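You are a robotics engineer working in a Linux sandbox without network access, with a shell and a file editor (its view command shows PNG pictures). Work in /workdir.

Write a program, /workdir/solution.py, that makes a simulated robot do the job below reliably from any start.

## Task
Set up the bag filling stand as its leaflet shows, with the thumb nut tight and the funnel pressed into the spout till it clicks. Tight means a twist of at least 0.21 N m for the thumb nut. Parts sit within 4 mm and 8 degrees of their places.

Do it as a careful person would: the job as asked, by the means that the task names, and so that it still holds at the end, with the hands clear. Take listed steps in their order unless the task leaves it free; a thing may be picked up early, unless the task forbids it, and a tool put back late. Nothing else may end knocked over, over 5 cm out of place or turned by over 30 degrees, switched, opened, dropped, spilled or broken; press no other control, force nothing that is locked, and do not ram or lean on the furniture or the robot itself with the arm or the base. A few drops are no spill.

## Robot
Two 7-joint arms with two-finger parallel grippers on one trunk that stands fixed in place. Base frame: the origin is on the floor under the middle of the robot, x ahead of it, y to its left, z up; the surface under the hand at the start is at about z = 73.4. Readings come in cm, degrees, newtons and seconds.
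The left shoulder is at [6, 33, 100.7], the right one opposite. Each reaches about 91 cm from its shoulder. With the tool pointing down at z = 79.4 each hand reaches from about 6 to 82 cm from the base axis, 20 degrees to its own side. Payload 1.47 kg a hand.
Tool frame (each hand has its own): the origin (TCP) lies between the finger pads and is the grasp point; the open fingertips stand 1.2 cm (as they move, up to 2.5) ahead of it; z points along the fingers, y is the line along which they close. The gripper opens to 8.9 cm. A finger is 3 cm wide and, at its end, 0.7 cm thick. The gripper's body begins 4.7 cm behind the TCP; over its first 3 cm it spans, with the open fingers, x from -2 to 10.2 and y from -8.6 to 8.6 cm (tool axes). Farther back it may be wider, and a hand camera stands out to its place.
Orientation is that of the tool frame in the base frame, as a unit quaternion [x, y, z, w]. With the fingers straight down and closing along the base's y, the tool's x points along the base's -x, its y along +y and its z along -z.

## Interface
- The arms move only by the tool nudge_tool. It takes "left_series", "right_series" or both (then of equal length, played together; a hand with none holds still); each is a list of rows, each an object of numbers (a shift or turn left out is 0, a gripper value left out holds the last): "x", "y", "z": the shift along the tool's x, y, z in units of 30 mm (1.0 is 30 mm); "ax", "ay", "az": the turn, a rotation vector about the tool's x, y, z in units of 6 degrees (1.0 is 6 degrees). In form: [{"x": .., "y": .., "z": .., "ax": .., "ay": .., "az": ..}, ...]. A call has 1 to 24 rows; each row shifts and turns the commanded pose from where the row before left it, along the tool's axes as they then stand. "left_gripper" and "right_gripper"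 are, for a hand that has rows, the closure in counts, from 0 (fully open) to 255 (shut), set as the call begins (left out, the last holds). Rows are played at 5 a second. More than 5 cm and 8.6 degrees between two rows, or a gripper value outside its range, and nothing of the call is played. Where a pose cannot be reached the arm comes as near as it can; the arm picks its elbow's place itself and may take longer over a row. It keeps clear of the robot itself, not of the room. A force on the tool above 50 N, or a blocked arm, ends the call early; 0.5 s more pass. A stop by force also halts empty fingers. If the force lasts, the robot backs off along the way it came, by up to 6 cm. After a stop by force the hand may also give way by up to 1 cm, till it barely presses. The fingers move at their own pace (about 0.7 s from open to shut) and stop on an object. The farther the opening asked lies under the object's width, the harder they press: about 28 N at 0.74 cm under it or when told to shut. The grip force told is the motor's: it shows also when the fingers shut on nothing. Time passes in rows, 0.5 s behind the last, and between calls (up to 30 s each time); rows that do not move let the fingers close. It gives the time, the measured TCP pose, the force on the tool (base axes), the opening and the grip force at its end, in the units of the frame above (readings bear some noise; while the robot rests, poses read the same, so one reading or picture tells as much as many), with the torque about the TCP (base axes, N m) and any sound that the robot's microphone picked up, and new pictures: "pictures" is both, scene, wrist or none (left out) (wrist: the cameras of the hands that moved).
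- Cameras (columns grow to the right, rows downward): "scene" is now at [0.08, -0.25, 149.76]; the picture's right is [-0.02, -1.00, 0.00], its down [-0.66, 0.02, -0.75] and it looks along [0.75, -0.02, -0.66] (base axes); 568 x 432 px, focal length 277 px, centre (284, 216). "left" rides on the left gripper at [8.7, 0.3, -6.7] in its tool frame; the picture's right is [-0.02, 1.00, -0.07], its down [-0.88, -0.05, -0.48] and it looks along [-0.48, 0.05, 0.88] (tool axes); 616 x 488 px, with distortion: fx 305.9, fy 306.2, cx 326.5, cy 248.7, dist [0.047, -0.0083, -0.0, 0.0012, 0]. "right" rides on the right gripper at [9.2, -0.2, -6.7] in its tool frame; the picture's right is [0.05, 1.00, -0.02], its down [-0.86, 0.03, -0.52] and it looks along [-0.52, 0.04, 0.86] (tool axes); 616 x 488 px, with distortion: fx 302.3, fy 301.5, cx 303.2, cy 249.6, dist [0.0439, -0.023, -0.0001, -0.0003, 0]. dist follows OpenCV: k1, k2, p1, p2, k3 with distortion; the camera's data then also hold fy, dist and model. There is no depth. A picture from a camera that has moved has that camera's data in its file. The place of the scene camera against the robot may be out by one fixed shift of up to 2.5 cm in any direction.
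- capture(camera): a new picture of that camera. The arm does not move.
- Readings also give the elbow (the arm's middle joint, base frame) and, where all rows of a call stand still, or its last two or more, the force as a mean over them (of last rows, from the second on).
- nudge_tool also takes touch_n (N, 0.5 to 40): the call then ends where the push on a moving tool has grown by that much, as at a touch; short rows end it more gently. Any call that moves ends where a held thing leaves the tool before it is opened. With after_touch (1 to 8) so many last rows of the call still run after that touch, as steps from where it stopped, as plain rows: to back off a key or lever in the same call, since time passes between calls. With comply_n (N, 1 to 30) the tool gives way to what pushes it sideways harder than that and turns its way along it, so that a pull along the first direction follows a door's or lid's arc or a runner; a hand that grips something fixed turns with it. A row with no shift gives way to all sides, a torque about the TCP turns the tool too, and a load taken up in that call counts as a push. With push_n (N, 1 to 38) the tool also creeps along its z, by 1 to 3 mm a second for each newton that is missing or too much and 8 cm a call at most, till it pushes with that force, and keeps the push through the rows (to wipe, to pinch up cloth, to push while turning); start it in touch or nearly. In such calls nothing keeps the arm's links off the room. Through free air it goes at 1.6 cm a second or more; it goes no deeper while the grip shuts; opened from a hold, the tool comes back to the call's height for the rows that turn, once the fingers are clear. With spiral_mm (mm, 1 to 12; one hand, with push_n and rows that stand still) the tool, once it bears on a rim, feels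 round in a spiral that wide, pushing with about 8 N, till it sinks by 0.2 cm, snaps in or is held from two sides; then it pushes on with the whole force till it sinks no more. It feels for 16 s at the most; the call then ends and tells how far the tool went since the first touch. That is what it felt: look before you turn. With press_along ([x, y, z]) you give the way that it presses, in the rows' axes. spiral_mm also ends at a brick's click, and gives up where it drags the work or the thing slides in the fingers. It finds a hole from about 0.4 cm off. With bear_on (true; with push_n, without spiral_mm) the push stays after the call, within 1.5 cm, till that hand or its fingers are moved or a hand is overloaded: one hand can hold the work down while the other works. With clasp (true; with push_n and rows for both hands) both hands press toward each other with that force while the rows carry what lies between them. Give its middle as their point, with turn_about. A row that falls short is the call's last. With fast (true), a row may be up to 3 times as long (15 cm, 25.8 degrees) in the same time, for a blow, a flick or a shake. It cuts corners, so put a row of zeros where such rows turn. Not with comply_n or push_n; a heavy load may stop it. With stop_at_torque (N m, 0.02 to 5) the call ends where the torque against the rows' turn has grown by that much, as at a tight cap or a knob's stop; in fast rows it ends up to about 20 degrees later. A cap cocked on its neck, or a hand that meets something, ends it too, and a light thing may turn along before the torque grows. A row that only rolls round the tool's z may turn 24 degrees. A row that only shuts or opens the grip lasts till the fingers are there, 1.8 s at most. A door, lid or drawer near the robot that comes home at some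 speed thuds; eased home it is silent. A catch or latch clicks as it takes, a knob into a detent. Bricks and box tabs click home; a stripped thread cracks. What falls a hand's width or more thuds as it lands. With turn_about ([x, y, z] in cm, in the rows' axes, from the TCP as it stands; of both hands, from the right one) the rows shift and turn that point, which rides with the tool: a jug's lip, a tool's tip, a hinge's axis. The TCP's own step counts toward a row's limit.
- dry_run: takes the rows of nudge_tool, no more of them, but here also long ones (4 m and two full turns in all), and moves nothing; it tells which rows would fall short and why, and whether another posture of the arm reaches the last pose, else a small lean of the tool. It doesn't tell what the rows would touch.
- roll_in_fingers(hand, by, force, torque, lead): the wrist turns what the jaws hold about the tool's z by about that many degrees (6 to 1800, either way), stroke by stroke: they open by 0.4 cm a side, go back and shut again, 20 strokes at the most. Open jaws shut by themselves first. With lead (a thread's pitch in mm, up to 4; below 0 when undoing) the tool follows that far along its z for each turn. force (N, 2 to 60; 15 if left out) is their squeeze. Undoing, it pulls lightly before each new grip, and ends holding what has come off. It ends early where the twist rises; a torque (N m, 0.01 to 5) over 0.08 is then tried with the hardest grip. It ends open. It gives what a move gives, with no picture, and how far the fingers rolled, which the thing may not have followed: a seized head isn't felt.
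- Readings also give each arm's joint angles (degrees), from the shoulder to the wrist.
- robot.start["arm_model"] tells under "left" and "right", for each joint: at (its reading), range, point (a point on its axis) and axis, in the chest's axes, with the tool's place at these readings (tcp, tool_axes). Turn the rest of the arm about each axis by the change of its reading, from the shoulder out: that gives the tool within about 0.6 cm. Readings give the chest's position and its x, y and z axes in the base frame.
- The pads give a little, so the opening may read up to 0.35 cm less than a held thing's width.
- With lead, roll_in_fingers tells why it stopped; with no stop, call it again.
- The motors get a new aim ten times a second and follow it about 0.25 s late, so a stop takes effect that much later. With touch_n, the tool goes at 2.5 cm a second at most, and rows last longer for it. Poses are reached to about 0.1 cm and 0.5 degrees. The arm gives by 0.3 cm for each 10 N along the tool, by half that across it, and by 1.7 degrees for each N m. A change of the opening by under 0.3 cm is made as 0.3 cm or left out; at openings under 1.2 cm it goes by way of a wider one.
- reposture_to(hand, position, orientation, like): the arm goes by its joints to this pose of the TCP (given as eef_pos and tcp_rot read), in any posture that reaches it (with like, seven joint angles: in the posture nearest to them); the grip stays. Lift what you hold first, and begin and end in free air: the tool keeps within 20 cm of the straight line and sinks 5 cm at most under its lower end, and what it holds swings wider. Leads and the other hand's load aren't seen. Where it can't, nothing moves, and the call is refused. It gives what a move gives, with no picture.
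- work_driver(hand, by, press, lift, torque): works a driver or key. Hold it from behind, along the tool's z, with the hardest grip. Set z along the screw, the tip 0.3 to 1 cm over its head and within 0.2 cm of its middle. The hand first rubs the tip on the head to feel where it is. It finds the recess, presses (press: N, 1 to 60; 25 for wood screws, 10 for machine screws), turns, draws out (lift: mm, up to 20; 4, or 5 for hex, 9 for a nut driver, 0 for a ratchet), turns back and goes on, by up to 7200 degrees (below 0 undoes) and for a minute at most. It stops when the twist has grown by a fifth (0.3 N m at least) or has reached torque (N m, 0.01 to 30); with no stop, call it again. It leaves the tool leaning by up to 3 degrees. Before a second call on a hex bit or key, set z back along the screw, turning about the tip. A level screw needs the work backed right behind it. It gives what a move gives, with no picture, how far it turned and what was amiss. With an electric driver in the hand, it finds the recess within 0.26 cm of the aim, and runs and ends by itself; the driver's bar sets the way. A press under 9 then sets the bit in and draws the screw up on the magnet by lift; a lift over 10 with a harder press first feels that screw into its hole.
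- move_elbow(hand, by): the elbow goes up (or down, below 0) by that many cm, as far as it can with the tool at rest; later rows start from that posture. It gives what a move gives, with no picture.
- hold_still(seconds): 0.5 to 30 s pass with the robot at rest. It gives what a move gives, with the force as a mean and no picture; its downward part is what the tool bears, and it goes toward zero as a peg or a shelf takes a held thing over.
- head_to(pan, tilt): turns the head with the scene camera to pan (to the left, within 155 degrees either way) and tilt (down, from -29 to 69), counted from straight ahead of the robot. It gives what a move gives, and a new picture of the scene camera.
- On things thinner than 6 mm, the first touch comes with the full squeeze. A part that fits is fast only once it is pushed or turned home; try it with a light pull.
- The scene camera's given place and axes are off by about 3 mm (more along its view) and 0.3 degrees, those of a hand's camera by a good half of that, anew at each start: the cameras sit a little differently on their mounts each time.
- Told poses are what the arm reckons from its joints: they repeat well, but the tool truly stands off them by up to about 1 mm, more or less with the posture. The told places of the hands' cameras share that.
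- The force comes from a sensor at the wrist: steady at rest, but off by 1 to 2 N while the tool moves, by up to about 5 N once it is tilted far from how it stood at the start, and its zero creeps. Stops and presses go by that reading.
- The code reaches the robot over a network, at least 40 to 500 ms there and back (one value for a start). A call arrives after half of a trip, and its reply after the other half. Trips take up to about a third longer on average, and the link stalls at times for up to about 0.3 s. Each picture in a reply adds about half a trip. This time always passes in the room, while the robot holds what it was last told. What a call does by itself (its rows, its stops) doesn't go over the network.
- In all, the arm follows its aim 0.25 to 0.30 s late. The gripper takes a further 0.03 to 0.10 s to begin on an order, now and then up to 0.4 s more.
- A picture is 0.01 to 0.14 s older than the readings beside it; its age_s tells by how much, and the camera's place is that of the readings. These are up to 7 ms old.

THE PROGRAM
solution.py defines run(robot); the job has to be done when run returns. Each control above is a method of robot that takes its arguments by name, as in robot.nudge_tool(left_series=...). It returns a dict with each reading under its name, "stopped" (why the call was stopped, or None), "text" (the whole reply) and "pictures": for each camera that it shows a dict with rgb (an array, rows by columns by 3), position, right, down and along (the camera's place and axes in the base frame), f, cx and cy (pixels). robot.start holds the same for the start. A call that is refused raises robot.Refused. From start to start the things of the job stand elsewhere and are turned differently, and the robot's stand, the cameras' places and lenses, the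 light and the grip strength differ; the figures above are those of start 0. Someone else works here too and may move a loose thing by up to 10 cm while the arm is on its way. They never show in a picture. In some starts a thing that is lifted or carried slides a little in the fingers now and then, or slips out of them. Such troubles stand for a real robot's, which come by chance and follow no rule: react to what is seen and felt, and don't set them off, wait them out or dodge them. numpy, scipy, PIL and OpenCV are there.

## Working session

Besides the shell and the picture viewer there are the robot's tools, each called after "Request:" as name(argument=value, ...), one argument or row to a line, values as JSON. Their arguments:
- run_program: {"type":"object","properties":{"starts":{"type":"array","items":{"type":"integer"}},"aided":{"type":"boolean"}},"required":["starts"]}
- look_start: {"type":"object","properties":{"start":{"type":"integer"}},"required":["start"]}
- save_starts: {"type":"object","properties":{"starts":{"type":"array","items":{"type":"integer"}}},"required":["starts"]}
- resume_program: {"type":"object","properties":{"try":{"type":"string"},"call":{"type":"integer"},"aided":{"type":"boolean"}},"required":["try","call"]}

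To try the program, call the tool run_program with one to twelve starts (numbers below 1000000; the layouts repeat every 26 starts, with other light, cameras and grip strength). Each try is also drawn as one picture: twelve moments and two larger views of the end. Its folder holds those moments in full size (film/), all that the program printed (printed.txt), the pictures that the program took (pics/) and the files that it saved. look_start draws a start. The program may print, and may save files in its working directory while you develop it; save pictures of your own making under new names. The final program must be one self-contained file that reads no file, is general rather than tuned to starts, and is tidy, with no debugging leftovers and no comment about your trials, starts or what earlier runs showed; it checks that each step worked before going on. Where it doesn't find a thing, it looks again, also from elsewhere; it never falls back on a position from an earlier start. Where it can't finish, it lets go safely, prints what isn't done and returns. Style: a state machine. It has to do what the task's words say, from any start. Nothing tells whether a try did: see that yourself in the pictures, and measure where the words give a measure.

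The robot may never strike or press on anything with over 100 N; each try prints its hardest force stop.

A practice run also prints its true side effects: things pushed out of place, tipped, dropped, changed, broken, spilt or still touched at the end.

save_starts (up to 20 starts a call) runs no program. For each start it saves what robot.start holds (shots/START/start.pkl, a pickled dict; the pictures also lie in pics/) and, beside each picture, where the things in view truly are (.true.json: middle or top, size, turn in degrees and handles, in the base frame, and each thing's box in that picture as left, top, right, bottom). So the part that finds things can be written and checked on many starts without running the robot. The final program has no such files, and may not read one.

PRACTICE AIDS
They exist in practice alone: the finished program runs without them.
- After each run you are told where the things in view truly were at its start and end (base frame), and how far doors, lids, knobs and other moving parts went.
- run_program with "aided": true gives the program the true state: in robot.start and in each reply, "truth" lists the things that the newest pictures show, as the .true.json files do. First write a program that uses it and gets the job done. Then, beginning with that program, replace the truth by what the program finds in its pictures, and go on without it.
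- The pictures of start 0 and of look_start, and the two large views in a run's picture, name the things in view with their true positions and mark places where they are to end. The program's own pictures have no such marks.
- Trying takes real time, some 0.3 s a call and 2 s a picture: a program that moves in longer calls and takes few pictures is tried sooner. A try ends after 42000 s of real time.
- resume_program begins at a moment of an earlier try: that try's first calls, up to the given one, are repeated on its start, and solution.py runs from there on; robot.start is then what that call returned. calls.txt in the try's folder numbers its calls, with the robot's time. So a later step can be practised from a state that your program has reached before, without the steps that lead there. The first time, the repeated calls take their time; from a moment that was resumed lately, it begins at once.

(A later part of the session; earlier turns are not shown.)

```bash
cd /workdir && cat src/f_hand.py src/g_planner.py
```

```text
# ----------------------------------------------------------------------------
# Moving a hand
# ----------------------------------------------------------------------------

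class Setback(Exception):
    """A step did not go as meant; the state machine decides how to go on."""


GIVE = np.array([0.025, 0.025, 0.04])
FINGERS_DOWN = frame(np.diag([1., -1, -1]))


def tool_pose(position, yaw, lean=(0, 0, 0)):
    """Fingers down with the camera toward yaw, then leant by a level rotation vector."""
    return shift(position) @ turn(lean) @ turn(Z * yaw) @ FINGERS_DOWN


def yaw_and_lean(pose):
    lean = swing(-Z, pose[:3, 2])
    return heading((turn(-lean) @ pose)[:3, 0]), lean


def between(start, goal, step=4.0, extra_turns=0):
    """Poses from just after start to goal, near enough to each other to be rows."""
    (yaw, lean), (end_yaw, end_lean) = yaw_and_lean(start), yaw_and_lean(goal)
    way, spin, tip = goal[:3, 3] - start[:3, 3], wrap(end_yaw - yaw) + 360 * extra_turns, end_lean - lean
    count = int(max(np.linalg.norm(way) / step, (abs(spin) + np.linalg.norm(tip)) / 8.2)) + 1
    return [tool_pose(start[:3, 3] + t * way, yaw + t * spin, lean + t * tip)
            for t in np.arange(1, count + 1) / count]


class Link:
    """The robot's controls, with the newest readings and the sounds heard."""

    def __init__(self, robot):
        self.robot, self.readings, self.sounds = robot, robot.start, []

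    def call(self, control, **arguments):
        try:
            reply = getattr(self.robot, control)(**arguments)
        except self.robot.Refused as refusal:
            raise Setback(f'{control} was refused: {refusal}') from refusal
        if 'left_eef_pos' in reply:
            self.readings = reply
        self.sounds.append(str(reply.get('heard', '')))
        return reply

    def heard(self, *sounds):
        return any(sound in heard for sound in sounds for heard in self.sounds)


class Hand:
    """One arm with its gripper and camera, the part that it holds, and that part's pose in the tool's frame."""

    def __init__(self, link, side):
        self.link, self.side = link, side
        start = link.robot.start
        chest = frame(np.transpose(start['chest axes']), start['chest position'])
        self.arm = Arm(start['arm_model'][side], chest)
        picture = start['pictures'].get(side) or link.call('capture', camera=side)['pictures'][side]
        self.mount = inv(self.pose) @ camera_pose(picture)
        self.correction, self.zero = np.eye(4), np.zeros(6)
        self.part = self.grip = None
        self.outward = np.sign(self.arm.shoulder[1])
        self.parking = tool_pose(self.arm.shoulder + (28, 24 * self.outward, 4), 0)
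        self.halt = tool_pose(self.arm.shoulder + (50, -10 * self.outward, 7), 0)

    def reading(self, name):
        return np.array(self.link.readings[f'{self.side}_{name}'], float)

    @property
    def pose(self):
        return frame(Rotation.from_quat(self.reading('tcp_rot')).as_matrix(), self.reading('eef_pos'))

    @property
    def opening(self):
        return float(self.reading('width'))

    def boxes(self, opening=None):
        return gripper_boxes(self.opening if opening is None else opening, self.mount[:3, 3])

    def load(self):
        return apply(self.grip, self.part.shape.skin) if self.part else None

    def rows(self, poses):
        steps = [inv(a) @ b for a, b in zip([self.pose, *poses], poses)]
        return [dict(zip(('x', 'y', 'z', 'ax', 'ay', 'az'), np.r_[step[:3, 3] / 3, turn_vector(step) / 6].tolist()))
                for step in steps]

    def play(self, poses, opening=None, **options):
        """Runs through the poses and gives the last reply; ends at the first stop."""
        rows = self.rows(poses)
        if opening is not None:
            options[f'{self.side}_gripper'] = int(np.clip(round(255 * (1 - opening / FULL_OPENING)), 0, 255))
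        for first in range(0, len(rows), 24):
            reply = self.link.call('nudge_tool', **{f'{self.side}_series': rows[first:first + 24]}, **options)
            if reply['stopped']:
                break
        if self.part and not self.holds_something():
            raise Setback(f'the {self.part.name} has slipped out of the fingers')
        return reply

    def move(self, goal, step=4.0, **options):
        return self.play(between(self.pose, goal, step), **options)

    def settle(self, goal, tolerance=0.09):
        """Goes to a nearby goal and takes up what the joints' friction left over."""
        for _ in range(3):
            error = inv(self.pose) @ goal
            if max(np.linalg.norm(error[:3, 3]), np.linalg.norm(turn_vector(error)) / 8) > tolerance:
                self.move(goal, 1.0)

    def look(self):
        return View(self, self.link.call('capture', camera=self.side)['pictures'][self.side])

    def camera_at(self, eye, yaw, lean):
        """The tool pose of that yaw and lean which puts the camera at the eye."""
        pose = tool_pose((0, 0, 0), yaw, lean)
        return shift(eye - apply(pose, self.mount[:3, 3])) @ pose

    def looking_at(self, point, distance, yaw, lean):
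        sight = (tool_pose((0, 0, 0), yaw, lean) @ self.mount)[:3, :3] @ unit((0, -0.1, 1))
        return self.camera_at(point - distance * sight, yaw, lean)

    def tare(self):
        self.zero = np.r_[self.force + self.zero[:3], self.reading('wrist_torque')]

    @property
    def force(self):
        steady = self.link.readings.get(f'{self.side}_mean force') is not None
        return self.reading('mean force' if steady else 'ft_force') - self.zero[:3]

    def torque_about(self, point):
        return self.reading('wrist_torque') - self.zero[3:] + np.cross(self.pose[:3, 3] - point, self.force) / 100

    def relax(self):
        """Gives way until the tool presses on nothing."""
        for _ in range(7):
            if np.linalg.norm(self.force) > 2:
                self.play([shift(GIVE * self.force) @ self.pose] * 4)

    def holds_something(self):
        return self.opening > 0.25 and self.reading('grip_force') > 8

    def set_opening(self, opening):
        return self.play([self.pose], opening)

    def let_go(self):
        """Takes the strain off the fingers, opens them a little and draws them back."""
        part, self.part = self.part, None
        self.relax()
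        if part:
            part.pose = self.pose @ self.grip
        self.set_opening(self.opening + RELEASE)
        self.move(self.within_reach(self.pose @ shift(-BACK_OFF * Z), 0.7), 1.0)

    def can_follow(self, poses, margin):
        track = self.arm.follow(self.reading('joint angles'), [self.pose, *poses])
        spare = np.minimum(track - self.arm.limits[:, 0], self.arm.limits[:, 1] - track)
        return bool((spare >= np.minimum(margin, spare[0] - 2)).all() and np.abs(np.diff(track, axis=0)).max() < 28)

    def straighten(self, space):
        """Where there is room, brings a strayed elbow straight up, and so the joints well within their ranges."""
        pose, joints = self.pose, self.reading('joint angles')
        posture = self.arm.posture(pose)
        way = [self.arm.forward(angles)[0] for angles in np.linspace(joints, posture, 8)]
        if (np.abs(posture - joints).max() > 30 and abs(posture[6]) < 130 and pose[2, 3] > space.table + 12
                and min(space.gap(step, self.boxes(), self.load()) for step in way) > 2.5):
            self.link.call('reposture_to', hand=self.side, position=pose[:3, 3].tolist(), like=posture.tolist(),
                           orientation=Rotation.from_matrix(pose[:3, :3]).as_quat().tolist())

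    def within_reach(self, pose, slack=1.0):
        """The pose, drawn toward the shoulder as far as it takes to reach it."""
        inward = unit((self.arm.shoulder - pose[:3, 3]) * [1, 1, 0])
        for _ in range(4):
            pose = shift(inward * max(0, slack - self.arm.slack(pose))) @ pose
        return pose


# ----------------------------------------------------------------------------
# Free space: ways to travel, to take a part and to put it down
# ----------------------------------------------------------------------------

class Space:
    """The table and the points above it that a hand and its load must keep off."""

    def __init__(self, table, points):
        self.table, self.points, self.tree = table, points, cKDTree(points)

    def gap(self, pose, boxes, load=None):
        """The least distance of the gripper and its load (points in the tool's frame) from things."""
        near = self.points[self.tree.query_ball_point(apply(pose, -13 * Z), 28)]
        gap = gap_to_boxes(apply(inv(pose), near), boxes)
        if load is not None:
            load = apply(pose, load)
            gap = min(gap, self.tree.query(load, distance_upper_bound=4)[0].min(), load[:, 2].min() - self.table)
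        return gap

    def over_table(self, pose, boxes):
        """Whether the fingers are off the table and the rest of the hand well off it."""
        heights = pose[2, 3] + (boxes * pose[2, :3]).min(1).sum(1) - self.table
        return heights[[0, 1, 4, 5]].min() > 0.1 and np.delete(heights, [0, 1, 4, 5]).min() > 1.0

    def route(self, hand, goal, opening, clearance, margin):
        """The lowest way up, across and down to the goal with that clearance, and that margin in the joints."""
        start, boxes, load = hand.pose, hand.boxes(max(hand.opening, opening or 0)), hand.load()
        ends = [min(0.6, self.gap(pose, boxes, load) - 0.4) for pose in (start, goal)]
        if ends[1] < -0.7:
            return None
        slack = min(1.5, hand.arm.slack(start), hand.arm.slack(goal))
        for height, turns in itertools.product(self.table + np.arange(6, 46, 3), (0, 1, -1)):
            over = [shift(Z * max(0, height - pose[2, 3])) @ pose for pose in (start, goal)]
            legs = [between(start, over[0], 3.2), between(*over, 3.8, turns), between(over[1], goal, 3.2)]
            if len(legs[1]) > 55:
                continue
            legs = [[hand.within_reach(pose, slack) for pose in leg] for leg in legs]
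            needs = [ends[0]] * len(legs[0]) + [clearance] * len(legs[1]) + [ends[1]] * len(legs[2])
            path = sum(legs, [])
            if all(self.gap(pose, boxes, load) >= need for pose, need in zip(path, needs)) and hand.can_follow(path, margin):
                return path
        return None

    def best_pose(self, hand, poses, opening, rise=0.0, extra=0.0, least_gap=0.15):
        """The cost and index of the best of the tool poses, each to be left backward and reached from above."""
        arm, boxes = hand.arm, hand.boxes(opening)
        variants = np.array([poses, poses @ shift(-BACK_OFF * Z), shift(rise * Z) @ poses])
        slack, roll = arm.slack(variants), np.abs(arm.roll(variants)).max(0)
        lean = np.degrees(np.arccos(np.clip(-poses[:, 2, 2], -1, 1)))
        costs = (extra + (lean / 35) ** 2 + (roll / 160) ** 4 + np.maximum(0, 1 - slack.min(0) / 5) ** 2 * 3
                 + np.maximum(0, slack.max(0) - 32) / 8)
        costs[(slack.min(0) < 1.0) | (slack.max(0) > 44) | (roll > arm.ROLL_LIMIT) | (lean > 62)] = np.inf
        best = np.inf, None
        for index in np.argsort(costs):
            if costs[index] >= best[0]:
                break
            if not self.over_table(poses[index], boxes):
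                continue
            swept = boxes - np.array([BACK_OFF * Z, 0 * Z])
            gap = self.gap(poses[index], swept)
            cost = costs[index] + 4 * max(0, 1 - gap / 3) ** 2
            if gap > least_gap and cost < best[0]:
                best = cost, index
        return best
```

```bash
cd /workdir && cat src/h_world.py
```

```text
# ----------------------------------------------------------------------------
# What is where
# ----------------------------------------------------------------------------

TABLE_ABOUT = 73.4
FARTHEST_MOVE = 13
NO_POINTS = np.zeros((0, 3))


def thinned(points, spacing):
    return points[np.unique(np.floor(points / spacing), axis=0, return_index=True)[1]]


def clear_of(part, points):
    """Which of the points are neither on nor under the part."""
    skin = part.skin()
    return (cKDTree(skin[:, :2]).query(points[:, :2])[0] > 1.3) | (points[:, 2] > skin[:, 2].max() + 2)


def leaning_panels(points, table):
    """Points all over the leaflets that lean back behind the work, of which stereo sees only some print."""
    def leans_back(normal):
        return (abs(abs(normal[..., 2]) - 0.37) < 0.2) & (normal[..., 0] * np.sign(normal[..., 2]) < -0.7)

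    random, panels = np.random.default_rng(0), [NO_POINTS]
    while len(points) > 50:
        a, b, c = points[random.integers(len(points), size=(3, 6000))]
        normals = unit(np.cross(b - a, c - a))
        leaning = leans_back(normals)
        near = abs(normals[leaning] @ points.T - (normals * a).sum(1)[leaning, None]) < 0.5
        if near.sum(1).max(initial=0) < 70:
            break
        on = points[near[near.sum(1).argmax()]]
        middle, normal = on.mean(0), np.linalg.svd(on - on.mean(0), full_matrices=False)[2][2]
        level = unit(np.cross(normal, Z))
        rising = np.cross(level, normal) / np.cross(level, normal)[2]
        span = np.sort((on - middle) @ level)
        span = max(np.split(span, np.flatnonzero(np.diff(span) > 9) + 1), key=len)
        aside, behind = (points - middle) @ level, (middle - points) @ normal * np.sign(normal[2])
        abreast = (aside > span[0] - 1) & (aside < span[-1] + 1)
        if leans_back(normal) and np.ptp(on[:, 2]) > 3 and (abreast & (abs(behind - 5) < 3)).sum() < len(span) / 8:
            panels.append([middle + u * level + (table + height - middle[2]) * rising
                           for u in np.arange(span[0] - 1, span[-1] + 1.5) for height in range(26)])
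        points = points[(abs(behind) > 1.5) | ~abreast]
    return np.concatenate(panels)


class World:
    """The table, the stand as far as it is built, the loose parts and the other things."""

    def __init__(self):
        self.table, self.scale = TABLE_ABOUT, 1.0
        self.parts = {name: Part(name, self.scale) for name in PIECES}
        self.fitted, self.clutter = [BASE], NO_POINTS

    def missing(self):
        """The parts still to be found, the largest first, since it may hide a smaller one."""
        return sorted((part for part in self.parts.values() if not part.found), key=lambda part: -part.shape.radius)

    def others(self, *parts):
        return [other for other in self.parts.values() if other.found and other not in parts]

    def screens(self, part, pose):
        """The faces of the other parts, were this one at that pose; what is fitted to the base goes with it."""
        quads = [NO_SCREENS]
        for other in self.others(part):
            carried = part.name == BASE and other.name in self.fitted
            quads.append(apply(pose @ inv(part.pose) @ other.pose if carried else other.pose, other.shape.quads))
        return np.concatenate(quads)

    def space(self, *without):
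        """The free space without those parts. A base that has gone missing is taken to be where it last was."""
        parts = [part for part in {self.parts[BASE], *self.others(*without)} if part.pose is not None]
        return Space(self.table, np.concatenate([self.clutter] + [part.skin() for part in parts]))

    def seat(self, part):
        return self.parts[part.host].pose @ part.seat

    def put(self, part, pose):
        """Notes where a part is; what is fitted to the base goes with it."""
        for name in self.fitted[1:] if part.name == BASE else ():
            self.parts[name].pose = pose @ inv(part.pose) @ self.parts[name].pose
        part.pose, part.found = pose, True

    def in_sight(self, part, views):
        """The largest share of the part that one of the views would show."""
        screens = self.screens(part, part.pose)
        return max((view.shows(apply(inv(view.pose), part.skin()[::7]), screens).mean() for view in views), default=0)

    def scored(self, part, pose, views):
        return likeness(part, pose, views, self.screens(part, pose)), pose

    def fit(self, part, pose, views, spread, tolerances=(6, 4, 2.5, 1.5, 1)):
        return self.scored(part, refine(part, pose, views, self.screens(part, pose), spread, tolerances), views)

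    def rest(self, part, pose, views):
        """The likeness and pose of the part near that pose: flat on the table, unless it clearly lies otherwise."""
        flat = self.fit(part, part.grounded(part.nearest_rest(pose)[1], self.table), views, (.7, .7, 0, 0, 0, 6))
        if part.name == BASE:
            return flat
        score, free = self.fit(part, pose, views, (.7, .7, .7, 6, 6, 6))
        if self.sunk(part, flat[1]):
            return score * (not self.sunk(part, free)), free
        return flat if self.sunk(part, free) or score < flat[0] + 0.08 else (score - 0.08, free)

    def ground(self, points):
        """The height of the table, or of the base's plate, under each point."""
        base = self.parts[BASE]
        over_plate = abs(apply(inv(base.pose), points) - base.shape.middle) < base.shape.high - base.shape.middle - 0.4
        return self.table + self.scale * PLATE * over_plate[:, :2].all(1)

    def sunk(self, part, pose):
        skin = apply(pose, part.shape.skin)
        return bool((skin[:, 2] < self.ground(skin) - 0.4).any())

    def unexplained(self, part, view):
        """The view's edge maps without the edges of the other parts."""
        known = np.zeros_like(view.clear)
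        for other in self.others(part):
            columns, rows = np.int32(Outline(view, other.shape, inv(view.pose) @ other.pose, NO_SCREENS, 1).pixels.T)
            known[rows, columns] = 1
        return view.edge_maps * (cv2.dilate(known, np.ones((9, 9))) == 0)

    def candidates(self, part, views, key_views, middle, radius, tumbled=False):
        """The likeliest poses of the part within that radius of the middle, lying flat or else tumbled anyhow."""
        steps, found = np.arange(-radius, radius, 0.6), []
        spots = np.array([(middle[0] + x, middle[1] + y, self.table)
                          for x in steps for y in steps if x * x + y * y < radius ** 2])
        rests, spread = part.rests, (1, 1, .7, 0, 0, 8)
        if part.name != BASE:
            spots[:, 2] = self.ground(spots)
            rests, spread = (part.tumbles(), (1, 1, 1, 10, 10, 10)) if tumbled else (rests, (1, 1, .05, 0, 0, 8))
        for view in key_views:
            edge_maps = self.unexplained(part, view)
            proposed = sum((proposals(part, rest, spots, view, edge_maps) for rest in rests), [])
            found += [self.fit(part, pose, [view], spread, (8, 5, 3, 2, 1.2)) for _, pose in distinct(part, proposed, 30)]
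        found = [self.fit(part, pose, views, spread, (5, 3, 2, 1.2)) for _, pose in distinct(part, found, 8)]
        if all(score < CERTAIN + 0.05 for score, _ in found):
            found += [self.fit(part, shift(0.7 * aside) @ pose, views, spread, (3, 2, 1.2))
                      for _, pose in distinct(part, found, 3) for aside in (X, -X, Y, -Y)]
        return distinct(part, [entry for entry in found if stands_out(part, entry[1], views)], 3)

    def locate_base(self, views, key_views, middle, radius):
        """Looks for the bare base, which tells the table's height, and tells whether it is there."""
        base = self.parts[BASE]
        for score, pose in self.candidates(base, views, key_views, middle, radius):
            if score > RECOGNISED:
                self.put(base, pose)
                self.table = pose[2, 3]
                return True
        return False

    def locate(self, part, views, key_views, middle, radius, needed, tumbled=False):
        """Looks for the part and tells whether it is there. Where other things stand, it has to show better."""
        clutter, found = cKDTree(self.clutter), []
        for _, pose in self.candidates(part, views, key_views, middle, radius, tumbled):
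            score, pose = self.rest(part, pose, views)
            found.append((score - 0.1 * ((clutter.query(apply(pose, part.shape.skin))[0] < 0.8).mean() > 0.3), pose))
        for score, pose in distinct(part, found, 1):
            if score > needed:
                self.put(part, pose)
                self.clutter = self.clutter[clear_of(part, self.clutter)]
                return True
        return False

    def track(self, part, views):
        """Brings a loose part's pose up to date from close views, or marks it as missing."""
        score, part.pose = self.rest(part, part.pose, views)
        part.found = score > RECOGNISED
        if score < CERTAIN:
            self.locate(part, views, views[-1:], part.place(), FARTHEST_MOVE, max(score + 0.05, RECOGNISED))
        return part.found

    def track_held(self, view):
        """Brings up to date how a part sits in the fingers of the hand that looks, and tells whether it shows."""
        hand, part = view.hand, view.hand.part
        score, grip = fit_held(part, hand.grip, view, self.screens(part, part.pose))
        seen = score > 0.7 * RECOGNISED
        hand.grip = grip if seen else hand.grip
        part.pose = hand.pose @ hand.grip
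        return seen

    def notice_moves(self, view, but):
        """Follows the loose parts that the view shows away from their places, and tells whether there were any."""
        moved = False
        for part in self.others(but, *(self.parts[name] for name in self.fitted)):
            if self.in_sight(part, [view]) > 0.7 and self.scored(part, part.pose, [view])[0] < 0.6 * RECOGNISED:
                moved |= self.locate(part, [view], [view], part.place(), FARTHEST_MOVE, CERTAIN)
        return moved

    def track_stand(self, views):
        """Brings the stand's pose up to date from close views, or marks it as missing."""
        base, parts = self.parts[BASE], [self.parts[name] for name in self.fitted]
        sightings = [(view, part.shape, self.screens(part, part.pose)) for part in parts for view in views]
        change = adjust(sightings, lambda change: [inv(view.pose) @ twist(change, base.place()) @ part.pose
                                                   for part in parts for view in views],
                        (.4, .4, 0, 0, 0, 2), (6, 4, 2.5, 1.5, 1))
        self.put(base, twist(change, base.place()) @ base.pose)
        base.found = (any(self.scored(part, part.pose, views)[0] > RECOGNISED for part in parts)
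                      or all(self.in_sight(part, views) < 0.4 for part in parts))
        return base.found

    def seated(self, part, views):
        """Measures a part on the stand and tells whether it has gone into its place."""
        score, pose = self.fit(part, part.pose, views, (.3, .3, .3, 4, 4, 4), (8, 5, 3, 2, 1.2, 1))
        part.pose, part.found = closest(pose @ part.symmetries, self.seat(part)), score > 0.8 * RECOGNISED
        offset = part.pose[:3, 3] - self.seat(part)[:3, 3]
        return bool(part.found and np.linalg.norm(offset[:2]) < 0.35 and abs(offset[2]) < 0.2 + min(part.entry / 3, 0.5)
                    and angle_between(part.pose[:3, 2], Z) < (10 if part.name == RING_ARM else 6))

    def track_nut(self, views):
        """Brings up to date how far down the stud the nut is and how it is turned, or marks it as missing."""
        self.track_stand(views)
        nut, post = self.parts[NUT], self.parts[BASE].pose[:3, 3]
        upright = shift((post - nut.place()) * [1, 1, 0]) @ nut.nearest_rest(nut.pose)[1]
        score, nut.pose = self.fit(nut, upright, views, (.03, .03, .2, 0, 0, 8))
        nut.found = score > 0.8 * RECOGNISED
        return nut.found

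    def nut_gap(self):
        return self.parts[NUT].place()[2] - self.table - self.scale * (ARM_TOP + NUT_HEIGHT / 2)

    def calibrate(self, hands, views):
        """Adjusts the cameras' mounts, the table's height, the parts' size and their places all together."""
        parts = self.others()

        def unpack(change):
            sized = np.diag([1 + change[0]] * 3 + [1])
            mounts = {hand: twist(change[2 + 6 * i:8 + 6 * i]) for i, hand in enumerate(hands)}
            poses = [twist((x, y, change[1], 0, 0, yaw), part.place()) @ part.grounded(part.pose, self.table)
                     for part, (x, y, yaw) in zip(parts, change[14:].reshape(-1, 3))]
            return sized, mounts, poses

        def place(change):
            sized, mounts, poses = unpack(change)
            to_cameras = inv(np.array([view.told @ mounts[view.hand] for view in views]))
            return np.concatenate([to_cameras @ pose @ sized for pose in poses])

        change = adjust([(view, part.shape, self.screens(part, part.pose)) for part in parts for view in views], place,
                        [.03, 1] + [.2, .2, .3, .3, .3, .3] * 2 + [.4, .4, 2] * len(parts), (5, 3, 2, 1.5, 1, .8))
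        _, mounts, poses = unpack(change)
        self.scale, self.table = self.scale * (1 + change[0]), self.table + change[1]
        self.parts = {name: Part(name, self.scale) for name in PIECES}
        for hand in hands:
            hand.correction = mounts[hand]
        for part, pose in zip(parts, poses):
            self.put(self.parts[part.name], pose)

    def map_clutter(self, points):
        """Keeps the stereo points that belong to no part, as columns that reach down to the table."""
        points = thinned(points[points[:, 2] > self.table + 1], 0.6)
        for part in self.others():
            points = points[clear_of(part, points)]
        points = points[cKDTree(points).query_ball_point(points, 2.0, return_length=True) >= 7]
        columns = np.concatenate([points - drop * Z for drop in range(30)])
        self.clutter = np.r_[thinned(columns[columns[:, 2] > self.table], 0.7), leaning_panels(points, self.table)]


# ----------------------------------------------------------------------------
# Choosing the hand and the hold
# ----------------------------------------------------------------------------

PRESS_OPENING, PRESS_HEIGHT = 1.0, 3.3
AWKWARD = 9.0

Plan = collections.namedtuple('Plan', 'cost hand hold take target')
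Stroke = collections.namedtuple('Stroke', 'hand hold first sweep')


def free_spot(world, part):
    """A roomy spot on the table before the stand that both hands reach."""
    base, things = world.parts[BASE].place(), cKDTree(world.space(part).points[:, :2])
    spots = base[:2] + np.array(list(itertools.product(range(-24, 1, 2), range(-26, 27, 2))))
    spots = spots[spots[:, 0] > 38]
    costs = np.maximum(0, 13 - things.query(spots)[0]) + np.linalg.norm(spots - (46, 0.5 * base[1]), axis=1) / 6
    return np.r_[spots[costs.argmin()], world.table]


def table_targets(world, part, ways):
    """Poses in which the part may be put down, upright or in a second way halfway, and what each leaves to do."""
    spot, targets, costs = shift(free_spot(world, part)) @ turn(Z * heading(world.seat(part)[:3, 0])), [], []
    for index, rest in enumerate([part.rests[0], part.halfway][:ways]):
        for yaw in range(-180, 180, 15) if index or not part.round else [0]:
            targets.extend(spot @ turn(Z * yaw) @ rest @ part.symmetries)
            costs += [AWKWARD * index + (0 if part.round else abs(yaw) / 60)] * len(part.symmetries)
    return np.array(targets), np.array(costs)


def plan_transfer(world, hands, part, failed_takes):
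    """How to take the part to its seat or, where that is awkward, first to a better place on the table."""
    space, seats = world.space(part), world.seat(part) @ part.symmetries

    @functools.cache
    def taking(hand, index):
        poses = part.pose @ part.symmetries @ part.holds[index].pose
        shunned = sum(2.0 * (apart(poses, failed) < 3) for failed in failed_takes)
        cost, best = space.best_pose(hand, poses, part.holds[index].opening, 3, shunned)
        return cost, poses[best]

    def best_plan(targets, extra, rise, limit):
        best = Plan(limit, None, None, None, None)
        for (index, hold), hand in itertools.product(enumerate(part.holds), hands):
            if hold.cost < best.cost and (hold.fits or targets is not seats):
                cost, take = taking(hand, index)
                if hold.cost + cost < best.cost:
                    more, target = space.best_pose(hand, targets @ hold.pose, hold.width + RELEASE, rise, extra)
                    if hold.cost + cost + more < best.cost:
                        best = Plan(hold.cost + cost + more, hand, hold, take, None if targets is seats else targets[target])
        return best

    plan = best_plan(seats, 0, part.entry + HOVER, np.inf)
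    rest = part.nearest_rest(part.pose)[0]
    well_placed = plan.hand and rest == 0 and np.linalg.norm((part.place() - free_spot(world, part))[:2]) < 4
    if plan.cost > AWKWARD and not well_placed:
        staged = best_plan(*table_targets(world, part, 2 if rest else 1), 3, plan.cost - 3)
        plan = staged if staged.hand else plan
    return plan


def plan_stroke(world, hands):
    """The hand, hold and starting pose with which the nut can be turned farthest in one go."""
    nut, options = world.parts[NUT], []
    space = world.space(nut)
    seat = shift((nut.place()[2] - apply(world.seat(nut), nut.hub)[2]) * Z) @ world.seat(nut)
    for hand, hold in itertools.product(hands, [hold for hold in nut.holds if hold.cost <= 3]):
        poses = np.array([seat @ turn(-Z * angle) @ hold.pose for angle in range(0, 360, 12)])
        boxes = hand.boxes(hold.opening)
        free = ((hand.arm.slack(poses) > 1.5) & (hand.arm.slack(poses @ shift(-BACK_OFF * Z)) > 0.7)
                & (abs(hand.arm.roll(poses)) < 140) & [space.gap(pose, boxes) > 0.1 for pose in poses])
        for first in range(len(poses)):
            sweep = 12 * np.argmin(np.r_[np.roll(free, -first), False]) - 48
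            options.append((sweep - 20 * hold.cost, Stroke(hand, hold, turn(-18 * Z, seat[:3, 3]) @ poses[first], sweep)))
    stroke = max(options, key=lambda option: option[0])[1]
    if stroke.sweep < 24:
        raise Setback('neither hand has room to turn the thumb nut')
    return stroke


def plan_press(world, hands):
    """The hand and tool pose that put the finger ends into the funnel's throat."""
    funnel = world.parts[FUNNEL]
    throat, space = apply(funnel.pose, world.scale * PRESS_HEIGHT * Z), world.space(funnel, world.parts[SPOUT])
    poses = np.array([tool_pose(throat, yaw) @ turn(pitch * Y) @ shift(-finger_reach(PRESS_OPENING) * Z)
                      for yaw in range(0, 360, 15) for pitch in range(-24, 25, 6)])
    _, index, hand = min(((*space.best_pose(hand, poses, PRESS_OPENING, 6), hand) for hand in hands),
                         key=lambda entry: entry[0])
    if index is None:
        raise Setback('neither hand reaches into the funnel')
    return hand, poses[index]
```

```bash
cd /workdir && cat src/c_parts.py; cat dev/show.sh; ls runs/024_start61; wc -l runs/024_start61/*.txt
```

```text
# ----------------------------------------------------------------------------
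# The stand and its parts. Each stands on its origin with z up. The base's
# origin is under the post, and its ring lies toward -x.
# ----------------------------------------------------------------------------

BASE, DISH, SLEEVE, RING_ARM, NUT, SPOUT, FUNNEL = (
    'stand base', 'spill dish', 'spacer sleeve', 'ring arm', 'thumb nut', 'bag spout', 'funnel')
LEAFLET_ORDER = (DISH, SLEEVE, RING_ARM, NUT, SPOUT, FUNNEL)

SPAN, PLATE, POST_TOP = 7.89, 1.15, 16.92
SLEEVE_LENGTH, ARM_HEIGHT, NUT_HEIGHT, SPOUT_HEIGHT, SPOUT_TUBE, FUNNEL_NECK = 12.87, 1.5, 1.4, 6.25, 4.7, 1.4
NUT_LEAD_IN, THREAD_PITCH, CATCH = 0.44, 0.125, 0.3
ARM_TOP = PLATE + SLEEVE_LENGTH + ARM_HEIGHT

PIECES = {
    BASE: [cuboid((-13.35, -6.16, 0), (2.32, 6.16, PLATE)),
           lathe([(3.9, PLATE), (4.31, PLATE), (4.31, 1.82), (3.9, 1.82)], at=-SPAN * X),
           lathe([(0, PLATE), (.57, PLATE), (.57, 15.35), (.42, ARM_TOP), (0, ARM_TOP)], 4),
           lathe([(0, ARM_TOP), (.36, ARM_TOP), (.36, POST_TOP), (0, POST_TOP)], 16)],
    DISH: [lathe([(0, 0), (3.79, 0), (3.79, .75), (4.39, 2.5), (4.08, 2.5), (3.52, .88), (3.5, .88), (3.5, .4), (0, .4)])],
    SLEEVE: [lathe([(.89, 0), (1.26, 0), (1.26, SLEEVE_LENGTH), (.89, SLEEVE_LENGTH)], 32)],
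    RING_ARM: [lathe([(1.86, 0), (2.65, 0), (2.65, ARM_HEIGHT), (1.86, ARM_HEIGHT)], at=-SPAN * X),
               cuboid((-5.4, -1.03, 0), (-1.53, 1.03, ARM_HEIGHT)),
               lathe([(.64, 0), (1.53, 0), (1.53, ARM_HEIGHT), (.64, ARM_HEIGHT)], 4)],
    NUT: [lathe([(.41, 0), (.83, 0), (.83, .21), (1.34, .21), (1.46, .39), (1.46, 1.2), (1.34, 1.39), (.83, 1.39),
                 (.83, NUT_HEIGHT), (.41, NUT_HEIGHT)], 10)],
    SPOUT: [lathe([(1.4, 0), (1.59, 0), (1.75, .45), (1.75, SPOUT_TUBE), (2.28, SPOUT_TUBE), (2.28, SPOUT_HEIGHT),
                   (1.52, SPOUT_HEIGHT)], 32)],
    FUNNEL: [lathe([(1.2, 0), (1.39, 0), (1.39, FUNNEL_NECK), (1.98, FUNNEL_NECK), (1.98, 2.44), (1.5, 2.44),
                    (5.09, 6.22), (5.14, 7.66), (4.88, 7.66), (4.88, 6.27), (1.17, 2.46)])],
}

# The hue of each part (None for grey), how far it may stray, and the share of the part that shows it.
PAINT = {BASE: (None, 0, 1), DISH: (5, 30, .85), SLEEVE: (None, 0, 1), RING_ARM: (-120, 35, .85),
         NUT: (77, 25, .25), SPOUT: (None, 0, 1), FUNNEL: (33, 28, .85)}

# The ways in which each part can lie on the table, as turns about x and then y. The first is upright.
RESTS = {BASE: [(0, 0)], DISH: [(0, 0), (180, 0)], SLEEVE: [(0, 0), (90, 0)], RING_ARM: [(0, 0), (90, 6.8)],
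         NUT: [(0, 0), (0, 90)], SPOUT: [(0, 0), (83, 0), (180, 0)], FUNNEL: [(0, 0), (59, 0), (180, 0)]}

# How a part that is not to be had upright is put down: on its side, or so that it sinks upright by itself.
HALFWAY = {DISH: (76, 0), RING_ARM: (45, 0), FUNNEL: (78, 0)}

# The part that each one goes onto, its place there, and how far above that place the two first meet.
SEATS = {
    BASE: (None, (0, 0, 0), 0),
    DISH: (BASE, (-SPAN, 0, PLATE + .05), 0.65),
    SLEEVE: (BASE, (0, 0, PLATE + .05), POST_TOP - PLATE),
    RING_ARM: (BASE, (0, 0, ARM_TOP - ARM_HEIGHT + .05), POST_TOP - ARM_TOP + ARM_HEIGHT),
    NUT: (BASE, (0, 0, POST_TOP - NUT_LEAD_IN), NUT_LEAD_IN),
    SPOUT: (RING_ARM, (-SPAN, 0, ARM_HEIGHT - SPOUT_TUBE), SPOUT_TUBE),
    FUNNEL: (SPOUT, (0, 0, SPOUT_HEIGHT - FUNNEL_NECK), FUNNEL_NECK),
}

# point: what the finger ends reach, closing along x. width: what lies between the pads. pitch: how far the hand
# may lean about that line. turn: how the pinch is turned from upright. fits: whether the part can be fitted so.
Pinch = collections.namedtuple('Pinch', 'point width pitch turn fits', defaults=(0 * Z, True))
PINCHES = {
    BASE: [],
    DISH: [Pinch((3.62, 0, 1.1), .6, 30, 17 * Y), Pinch((0, 0, 1.1), 8.05, 60, 180 * X, False)],
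    SLEEVE: [Pinch((0, 0, 9.8), 2.52, 60)],
    RING_ARM: [Pinch((0, 0, .25), 3.06, 40, 90 * Z), Pinch((-3.5, .4, .75), 1.5, 10, 120 * unit((1, -1, 1)), False),
               *(Pinch((-SPAN, 0, .25), 5.3, 40, angle * Z, False) for angle in (55, 90, 125))],
    NUT: [Pinch((0, 0, .3), 2.9, 60)],
    SPOUT: [Pinch((0, 0, 4.95), 4.56, 60), Pinch((0, 0, 3), 3.5, 60, 180 * X, False),
            Pinch((0, .7, 2.6), 3.5, 20, 90 * X, False), Pinch((0, .7, 5), 4.56, 20, 90 * X, False)],
    FUNNEL: [Pinch((4.86, 0, 6.05), .55, 60), Pinch((0, 0, 2.2), 3.96, 50, 180 * X, False)],
}

Hold = collections.namedtuple('Hold', 'cost pose width opening fits')


class Part:
    """A part at its true size: its shape, the ways to hold it, and where it is believed to be."""

    def __init__(self, name, scale):
        self.name, self.pose, self.found = name, None, False
        self.shape = Shape(*(scale * piece for piece in PIECES[name]))
        self.hub = scale * np.array((-SPAN, 0, PLATE)) if name == BASE else self.shape.middle
        *self.rests, self.halfway = [self.grounded(turn(Y * pitch) @ turn(X * roll) @ shift(-self.hub), 0)
                                     for roll, pitch in [*RESTS[name], HALFWAY.get(name, RESTS[name][:2][-1])]]
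        self.host, seat, entry = SEATS[name]
        self.seat, self.entry = shift(scale * np.array(seat)), scale * entry
        self.round = name not in (BASE, RING_ARM)
        count = 1 if not self.round else 10 if name == NUT else 24
        flips = (0, 180) if name in (SLEEVE, RING_ARM, NUT) else (0,)
        self.symmetries = np.array([turn(X * flip, self.hub) @ turn(Z * 360 * i / count)
                                    for flip in flips for i in range(count)])
        self.holds = sorted((hold for pinch in PINCHES[name] for hold in self._holds(pinch, scale)),
                            key=lambda hold: hold.cost)

    def _holds(self, pinch, scale):
        """The tool's poses in the part's frame that keep a good piece of the pads on the pinched place."""
        place, width = shift(scale * np.array(pinch.point)) @ turn(pinch.turn) @ frame(np.c_[Y, X, -Z]), scale * pinch.width
        rolls = (0,) if self.round and not any(pinch.point[:2]) else (0, 180)
        for pitch, roll in itertools.product(range(-pinch.pitch, pinch.pitch + 1, 10), rolls):
            side = -1 if pitch > 0 else 1
            for aside in (0, 1.2) if abs(pitch) > 35 else (0,):
                corner = side * (FINGER_HALF_WIDTH * max(1 - abs(pitch) / 45, 0) + aside)
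                pose = (place @ turn(Z * roll) @ shift(corner * X) @ turn(Y * pitch)
                        @ shift((-side * FINGER_HALF_WIDTH, 0, -finger_reach(width))))
                yield Hold(abs(pitch) / (10 if self.name == NUT else 30) + aside, pose, width,
                           min(width + JAW_ROOM, FULL_OPENING), pinch.fits)

    def grounded(self, pose, level):
        return shift(Z * (level - apply(pose, self.shape.corners)[:, 2].min())) @ pose

    def tumbles(self):
        """Poses in which the part may have come to lie on or against something, but for their turn about z."""
        rolls, pitches = ((0,), range(0, 181, 18)) if self.round else ((-60, -25, 0, 25, 60), range(-60, 61, 15))
        return [self.grounded(turn(Y * pitch) @ turn(X * roll) @ shift(-self.hub), level)
                for roll in rolls for pitch in pitches for level in (0, 2)]

    def nearest_rest(self, pose):
        """The index of the rest that the pose is nearest to, and the pose tipped into that rest."""
        ups = np.array([(rest @ self.symmetries)[:, 2, :3] for rest in self.rests])
        index, symmetry = np.unravel_index((ups @ pose[2, :3]).argmax(), ups.shape[:2])
        up = ups[index, symmetry]
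        if self.round:
            up = unit(pose[2, :3] * [1, 1, 0]) * np.hypot(*up[:2]) + up * Z
        return index, turn(swing(pose[:3, :3] @ up, Z), apply(pose, self.hub)) @ pose

    def skin(self):
        return apply(self.pose, self.shape.skin)

    def place(self):
        return apply(self.pose, self.hub)


# ----------------------------------------------------------------------------
# The gripper's shape, in the tool's frame
# ----------------------------------------------------------------------------

FULL_OPENING, FINGER_HALF_WIDTH = 8.87, 1.5
JAW_ROOM, RELEASE, BACK_OFF = 2.0, 1.5, 5.0


def finger_reach(opening):
    return float(np.interp(opening, [0, 1.9, 3.3, 4.7, 5.8, 6.8, 7.9, FULL_OPENING],
                           [2.44, 2.52, 2.47, 2.32, 2.14, 1.92, 1.59, 1.21]))


def gripper_boxes(opening, camera):
    """Boxes (low and high corners) round the fingers, their links, the body, the camera and the wrist."""
    tip, pad, half = finger_reach(opening), min(opening, FULL_OPENING) / 2, FINGER_HALF_WIDTH
    finger = np.array([[(-half, pad, tip - 1.1), (half, pad + 0.7, tip)],
                       [(-half, pad, tip - 4.0), (half, pad + 1.3, tip - 1.1)],
                       [(-half, pad, tip - 5.7), (half, pad + 2.8, tip - 4.0)],
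                       [(-half, pad, -9.0), (half, 5.4 + 0.8 * pad, tip - 5.7)]])
    body = np.array([[(-2.6, -5.3, -8), (2.6, 5.3, -4.7)],
                     [(-5.9, -5.3, -19), (3.8, 5.3, -8)],
                     [camera + (-1.8, -1.8, -3.3), camera + (2.6, 1.8, 1.0)],
                     [(3, -1.5, -12.5), (camera[0], 1.5, camera[2] - 1.2)],
                     [(-11, -11, -33), (11, 11, -20)]])
    return np.sort(np.concatenate([finger, finger * [1, -1, 1], body]), axis=1)


def gap_to_boxes(points, boxes):
    """The least distance from the points to the boxes; below zero where one lies inside."""
    least = np.inf
    for low, high in boxes:
        outside = np.maximum(low - points, points - high)
        worst = outside.max(1)
        near = worst < min(least, 6.0)
        if near.any():
            gaps = np.linalg.norm(np.maximum(outside[near], 0), axis=1) + np.minimum(worst[near], 0)
            least = min(least, gaps.min())
    return float(min(least, 6.0))


# usage: show.sh run from_call to_call [width]
awk -v a=$2 -v b=$3 '{ if (match($0,/^ *#[0-9]+/)) n=substr($1,2)+0; if (n>=a && n<=b) print }' /workdir/runs/$1*/dbg.txt | grep -v ' capture$\|^BASE' | sed "s/ (\(left\|right\) hand): / /; s/the force on the tool changed by as much as was asked[^']*/TOUCH/; s/'\(left\|right\)_gripper'/g/; s/; the commanded[^']*//; s/{'hand.*orientation[^}]*}/REPOSTURE/; s/^ *//; s/, / /g" | cut -c1-${4:-200}
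calls.txt
dbg.txt
film
film.png
pics
printed.txt
solution.py
st_046_choose.pkl
st_050_take.pkl
st_053_carry.pkl
st_056_recover.pkl
st_058_choose.pkl
st_064_choose.pkl
st_068_take.pkl
st_071_carry.pkl
st_073_align.pkl
st_077_insert.pkl
st_080_inspect.pkl
st_083_choose.pkl
st_087_take.pkl
st_090_carry.pkl
st_092_align.pkl
st_095_insert.pkl
st_106_inspect.pkl
st_109_choose.pkl
st_113_take.pkl
st_125_choose.pkl
st_130_take.pkl
st_134_carry.pkl
st_137_recover.pkl
st_139_inspect.pkl
st_142_recover.pkl
st_144_choose.pkl
st_150_choose.pkl
st_154_take.pkl
st_163_choose.pkl
st_169_take.pkl
st_173_carry.pkl
st_175_align.pkl
st_180_insert.pkl
st_189_inspect.pkl
st_192_choose.pkl
st_197_take.pkl
st_200_carry.pkl
st_202_align.pkl
st_205_insert.pkl
st_215_inspect.pkl
st_218_choose.pkl
st_218_reach_nut.pkl
st_219_grip_nut.pkl
st_225_grip_nut.pkl
st_232_grip_nut.pkl
st_237_grip_nut.pkl
st_243_grip_nut.pkl
st_249_grip_nut.pkl
st_255_grip_nut.pkl
st_260_grip_nut.pkl
st_265_grip_nut.pkl
st_270_grip_nut.pkl
st_276_grip_nut.pkl
st_284_grip_nut.pkl
st_290_grip_nut.pkl
st_295_grip_nut.pkl
st_302_grip_nut.pkl
st_307_grip_nut.pkl
st_312_grip_nut.pkl
st_317_grip_nut.pkl
st_323_grip_nut.pkl
st_329_grip_nut.pkl
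st_335_grip_nut.pkl
st_340_tighten_nut.pkl
st_355_check_nut.pkl
st_358_choose.pkl
st_362_take.pkl
st_365_carry.pkl
st_368_recover.pkl
st_370_inspect.pkl
st_373_recover.pkl
st_375_choose.pkl
st_379_take.pkl
st_383_carry.pkl
st_385_align.pkl
st_391_insert.pkl
st_394_inspect.pkl
st_397_choose.pkl
st_401_take.pkl
st_404_carry.pkl
st_407_recover.pkl
st_409_choose.pkl
st_415_choose.pkl
st_420_take.pkl
st_424_carry.pkl
st_426_align.pkl
st_429_insert.pkl
st_432_inspect.pkl
st_435_choose.pkl
st_435_press_funnel.pkl
st_454_check_stand.pkl
st_454_choose.pkl
st_458_recover.pkl
st_460_choose.pkl
st_460_recover.pkl
st_462_choose.pkl
st_468_choose.pkl
st_468_recover.pkl
st_470_choose.pkl
st_476_choose.pkl
st_476_recover.pkl
st_478_choose.pkl
st_495_choose.pkl
st_495_recover.pkl
st_497_choose.pkl
st_503_choose.pkl
st_503_recover.pkl
st_505_choose.pkl
st_522_choose.pkl
st_522_recover.pkl
st_524_choose.pkl
st_531_choose.pkl
st_531_recover.pkl
st_533_choose.pkl
st_539_choose.pkl
   543 runs/024_start61/calls.txt
  1456 runs/024_start61/dbg.txt
    25 runs/024_start61/printed.txt
  2024 total
```

```bash
cd /workdir && cat runs/024_start61/printed.txt; grep -n "50 N\|above 50\|overload\|force on the tool above" runs/024_start61/dbg.txt | cut -c1-300 | head; grep -n -i "stopped\|stop" runs/024_start61/calls.txt | cut -c1-200 | head -5
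```

```text
The stand base is found.
Setback: the spill dish has slipped out of the fingers.
The spill dish is in its place.
The spacer sleeve is in its place.
Setback: the ring arm has slipped out of the fingers.
Setback: the ring arm is not in its place.
The ring arm is in its place.
The thumb nut is in its place.
The thumb nut is tight at 0.33 N m.
Setback: the bag spout has slipped out of the fingers.
Setback: the bag spout is not in its place.
The bag spout is in its place.
Setback: the funnel has slipped out of the fingers.
The funnel is in its place.
The funnel has clicked into the spout.
Setback: the spill dish is no longer in its place.
Setback: neither hand can take the spill dish as it lies.
Setback: neither hand can take the spill dish as it lies.
Setback: neither hand can take the spill dish as it lies.
Setback: neither hand can take the spill dish as it lies.
Setback: neither hand can take the spill dish as it lies.
Setback: neither hand can take the spill dish as it lies.
Setback: neither hand can take the spill dish as it lies.
Setback: the right hand has no free way.
Not done: the spill dish is not in its place.
1165:    #430 t805 play r rows9 {'touch_n': 4} [61.82, -22.87, 99.34] F [-0.8, 0.5, 1.1] T [-0.06, 0.07, -0.01] w 0.53 26.6 {'stopped': '8 (right hand): the force on the tool passed its limit at 50 N (the readings are from after the', 'stops so far': '1, the hardest at 50 N'}
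1167:    #431 t806 play r rows1 {'right_gripper': 197} [61.82, -22.87, 99.34] F [-0.03, 0.21, 0.28] T [-0.03, 0.04, -0.01] w 2.01 0.0 {'stops so far': '1, the hardest at 50 N'}
1169:    #432 t808 play r rows5 {} [62.06, -21.08, 103.94] F [0.3, -0.1, 0.2] T [0.01, 0.07, -0.04] w 2.01 0.1 {'stops so far': '1, the hardest at 50 N'}
1174:    #434 t813 play r rows16 {'right_gripper': 0} [62.44, -23.8, 107.64] F [0.0, 0.0, -0.1] T [-0.01, 0.04, 0.0] w 8.87 0.1 {'stops so far': '1, the hardest at 50 N'}
1183:    #436 t816 play r rows6 {'right_gripper': 226} [66.62, -23.68, 101.85] F [0.0, 0.2, -0.2] T [-0.03, 0.01, 0.02] w 1.04 0.1 {'stops so far': '1, the hardest at 50 N'}
1185:    #437 t820 play r rows15 {'touch_n': 4} [66.56, -23.71, 95.63] F [0.0, -0.3, 0.2] T [0.02, 0.02, 0.02] w 1.0 0.2 {'stopped': '14 (right hand): the force on the tool changed by as much as was asked; the commanded pose now ', 'stops so far': '1, the hardest at 50 N'}
1187:    #438 t821 play r rows1 {} [66.59, -23.71, 95.61] F [-0.1, -0.2, 2.5] T [-0.01, 0.04, 0.01] w 1.0 0.0 {'stops so far': '1, the hardest at 50 N'}
1189:    #439 t822 play r rows1 {} [66.59, -23.73, 95.59] F [-0.2, 0.4, 4.6] T [-0.03, 0.05, 0.01] w 1.0 0.1 {'stops so far': '1, the hardest at 50 N'}
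1191:    #440 t823 play r rows1 {} [66.6, -23.72, 95.57] F [-0.2, -0.4, 6.0] T [-0.04, 0.03, 0.02] w 1.0 0.1 {'stops so far': '1, the hardest at 50 N'}
1193:    #441 t824 play r rows1 {} [66.6, -23.72, 95.55] F [-0.4, 0.1, 8.5] T [-0.01, 0.04, 0.01] w 1.0 0.1 {'stops so far': '1, the hardest at 50 N'}
```

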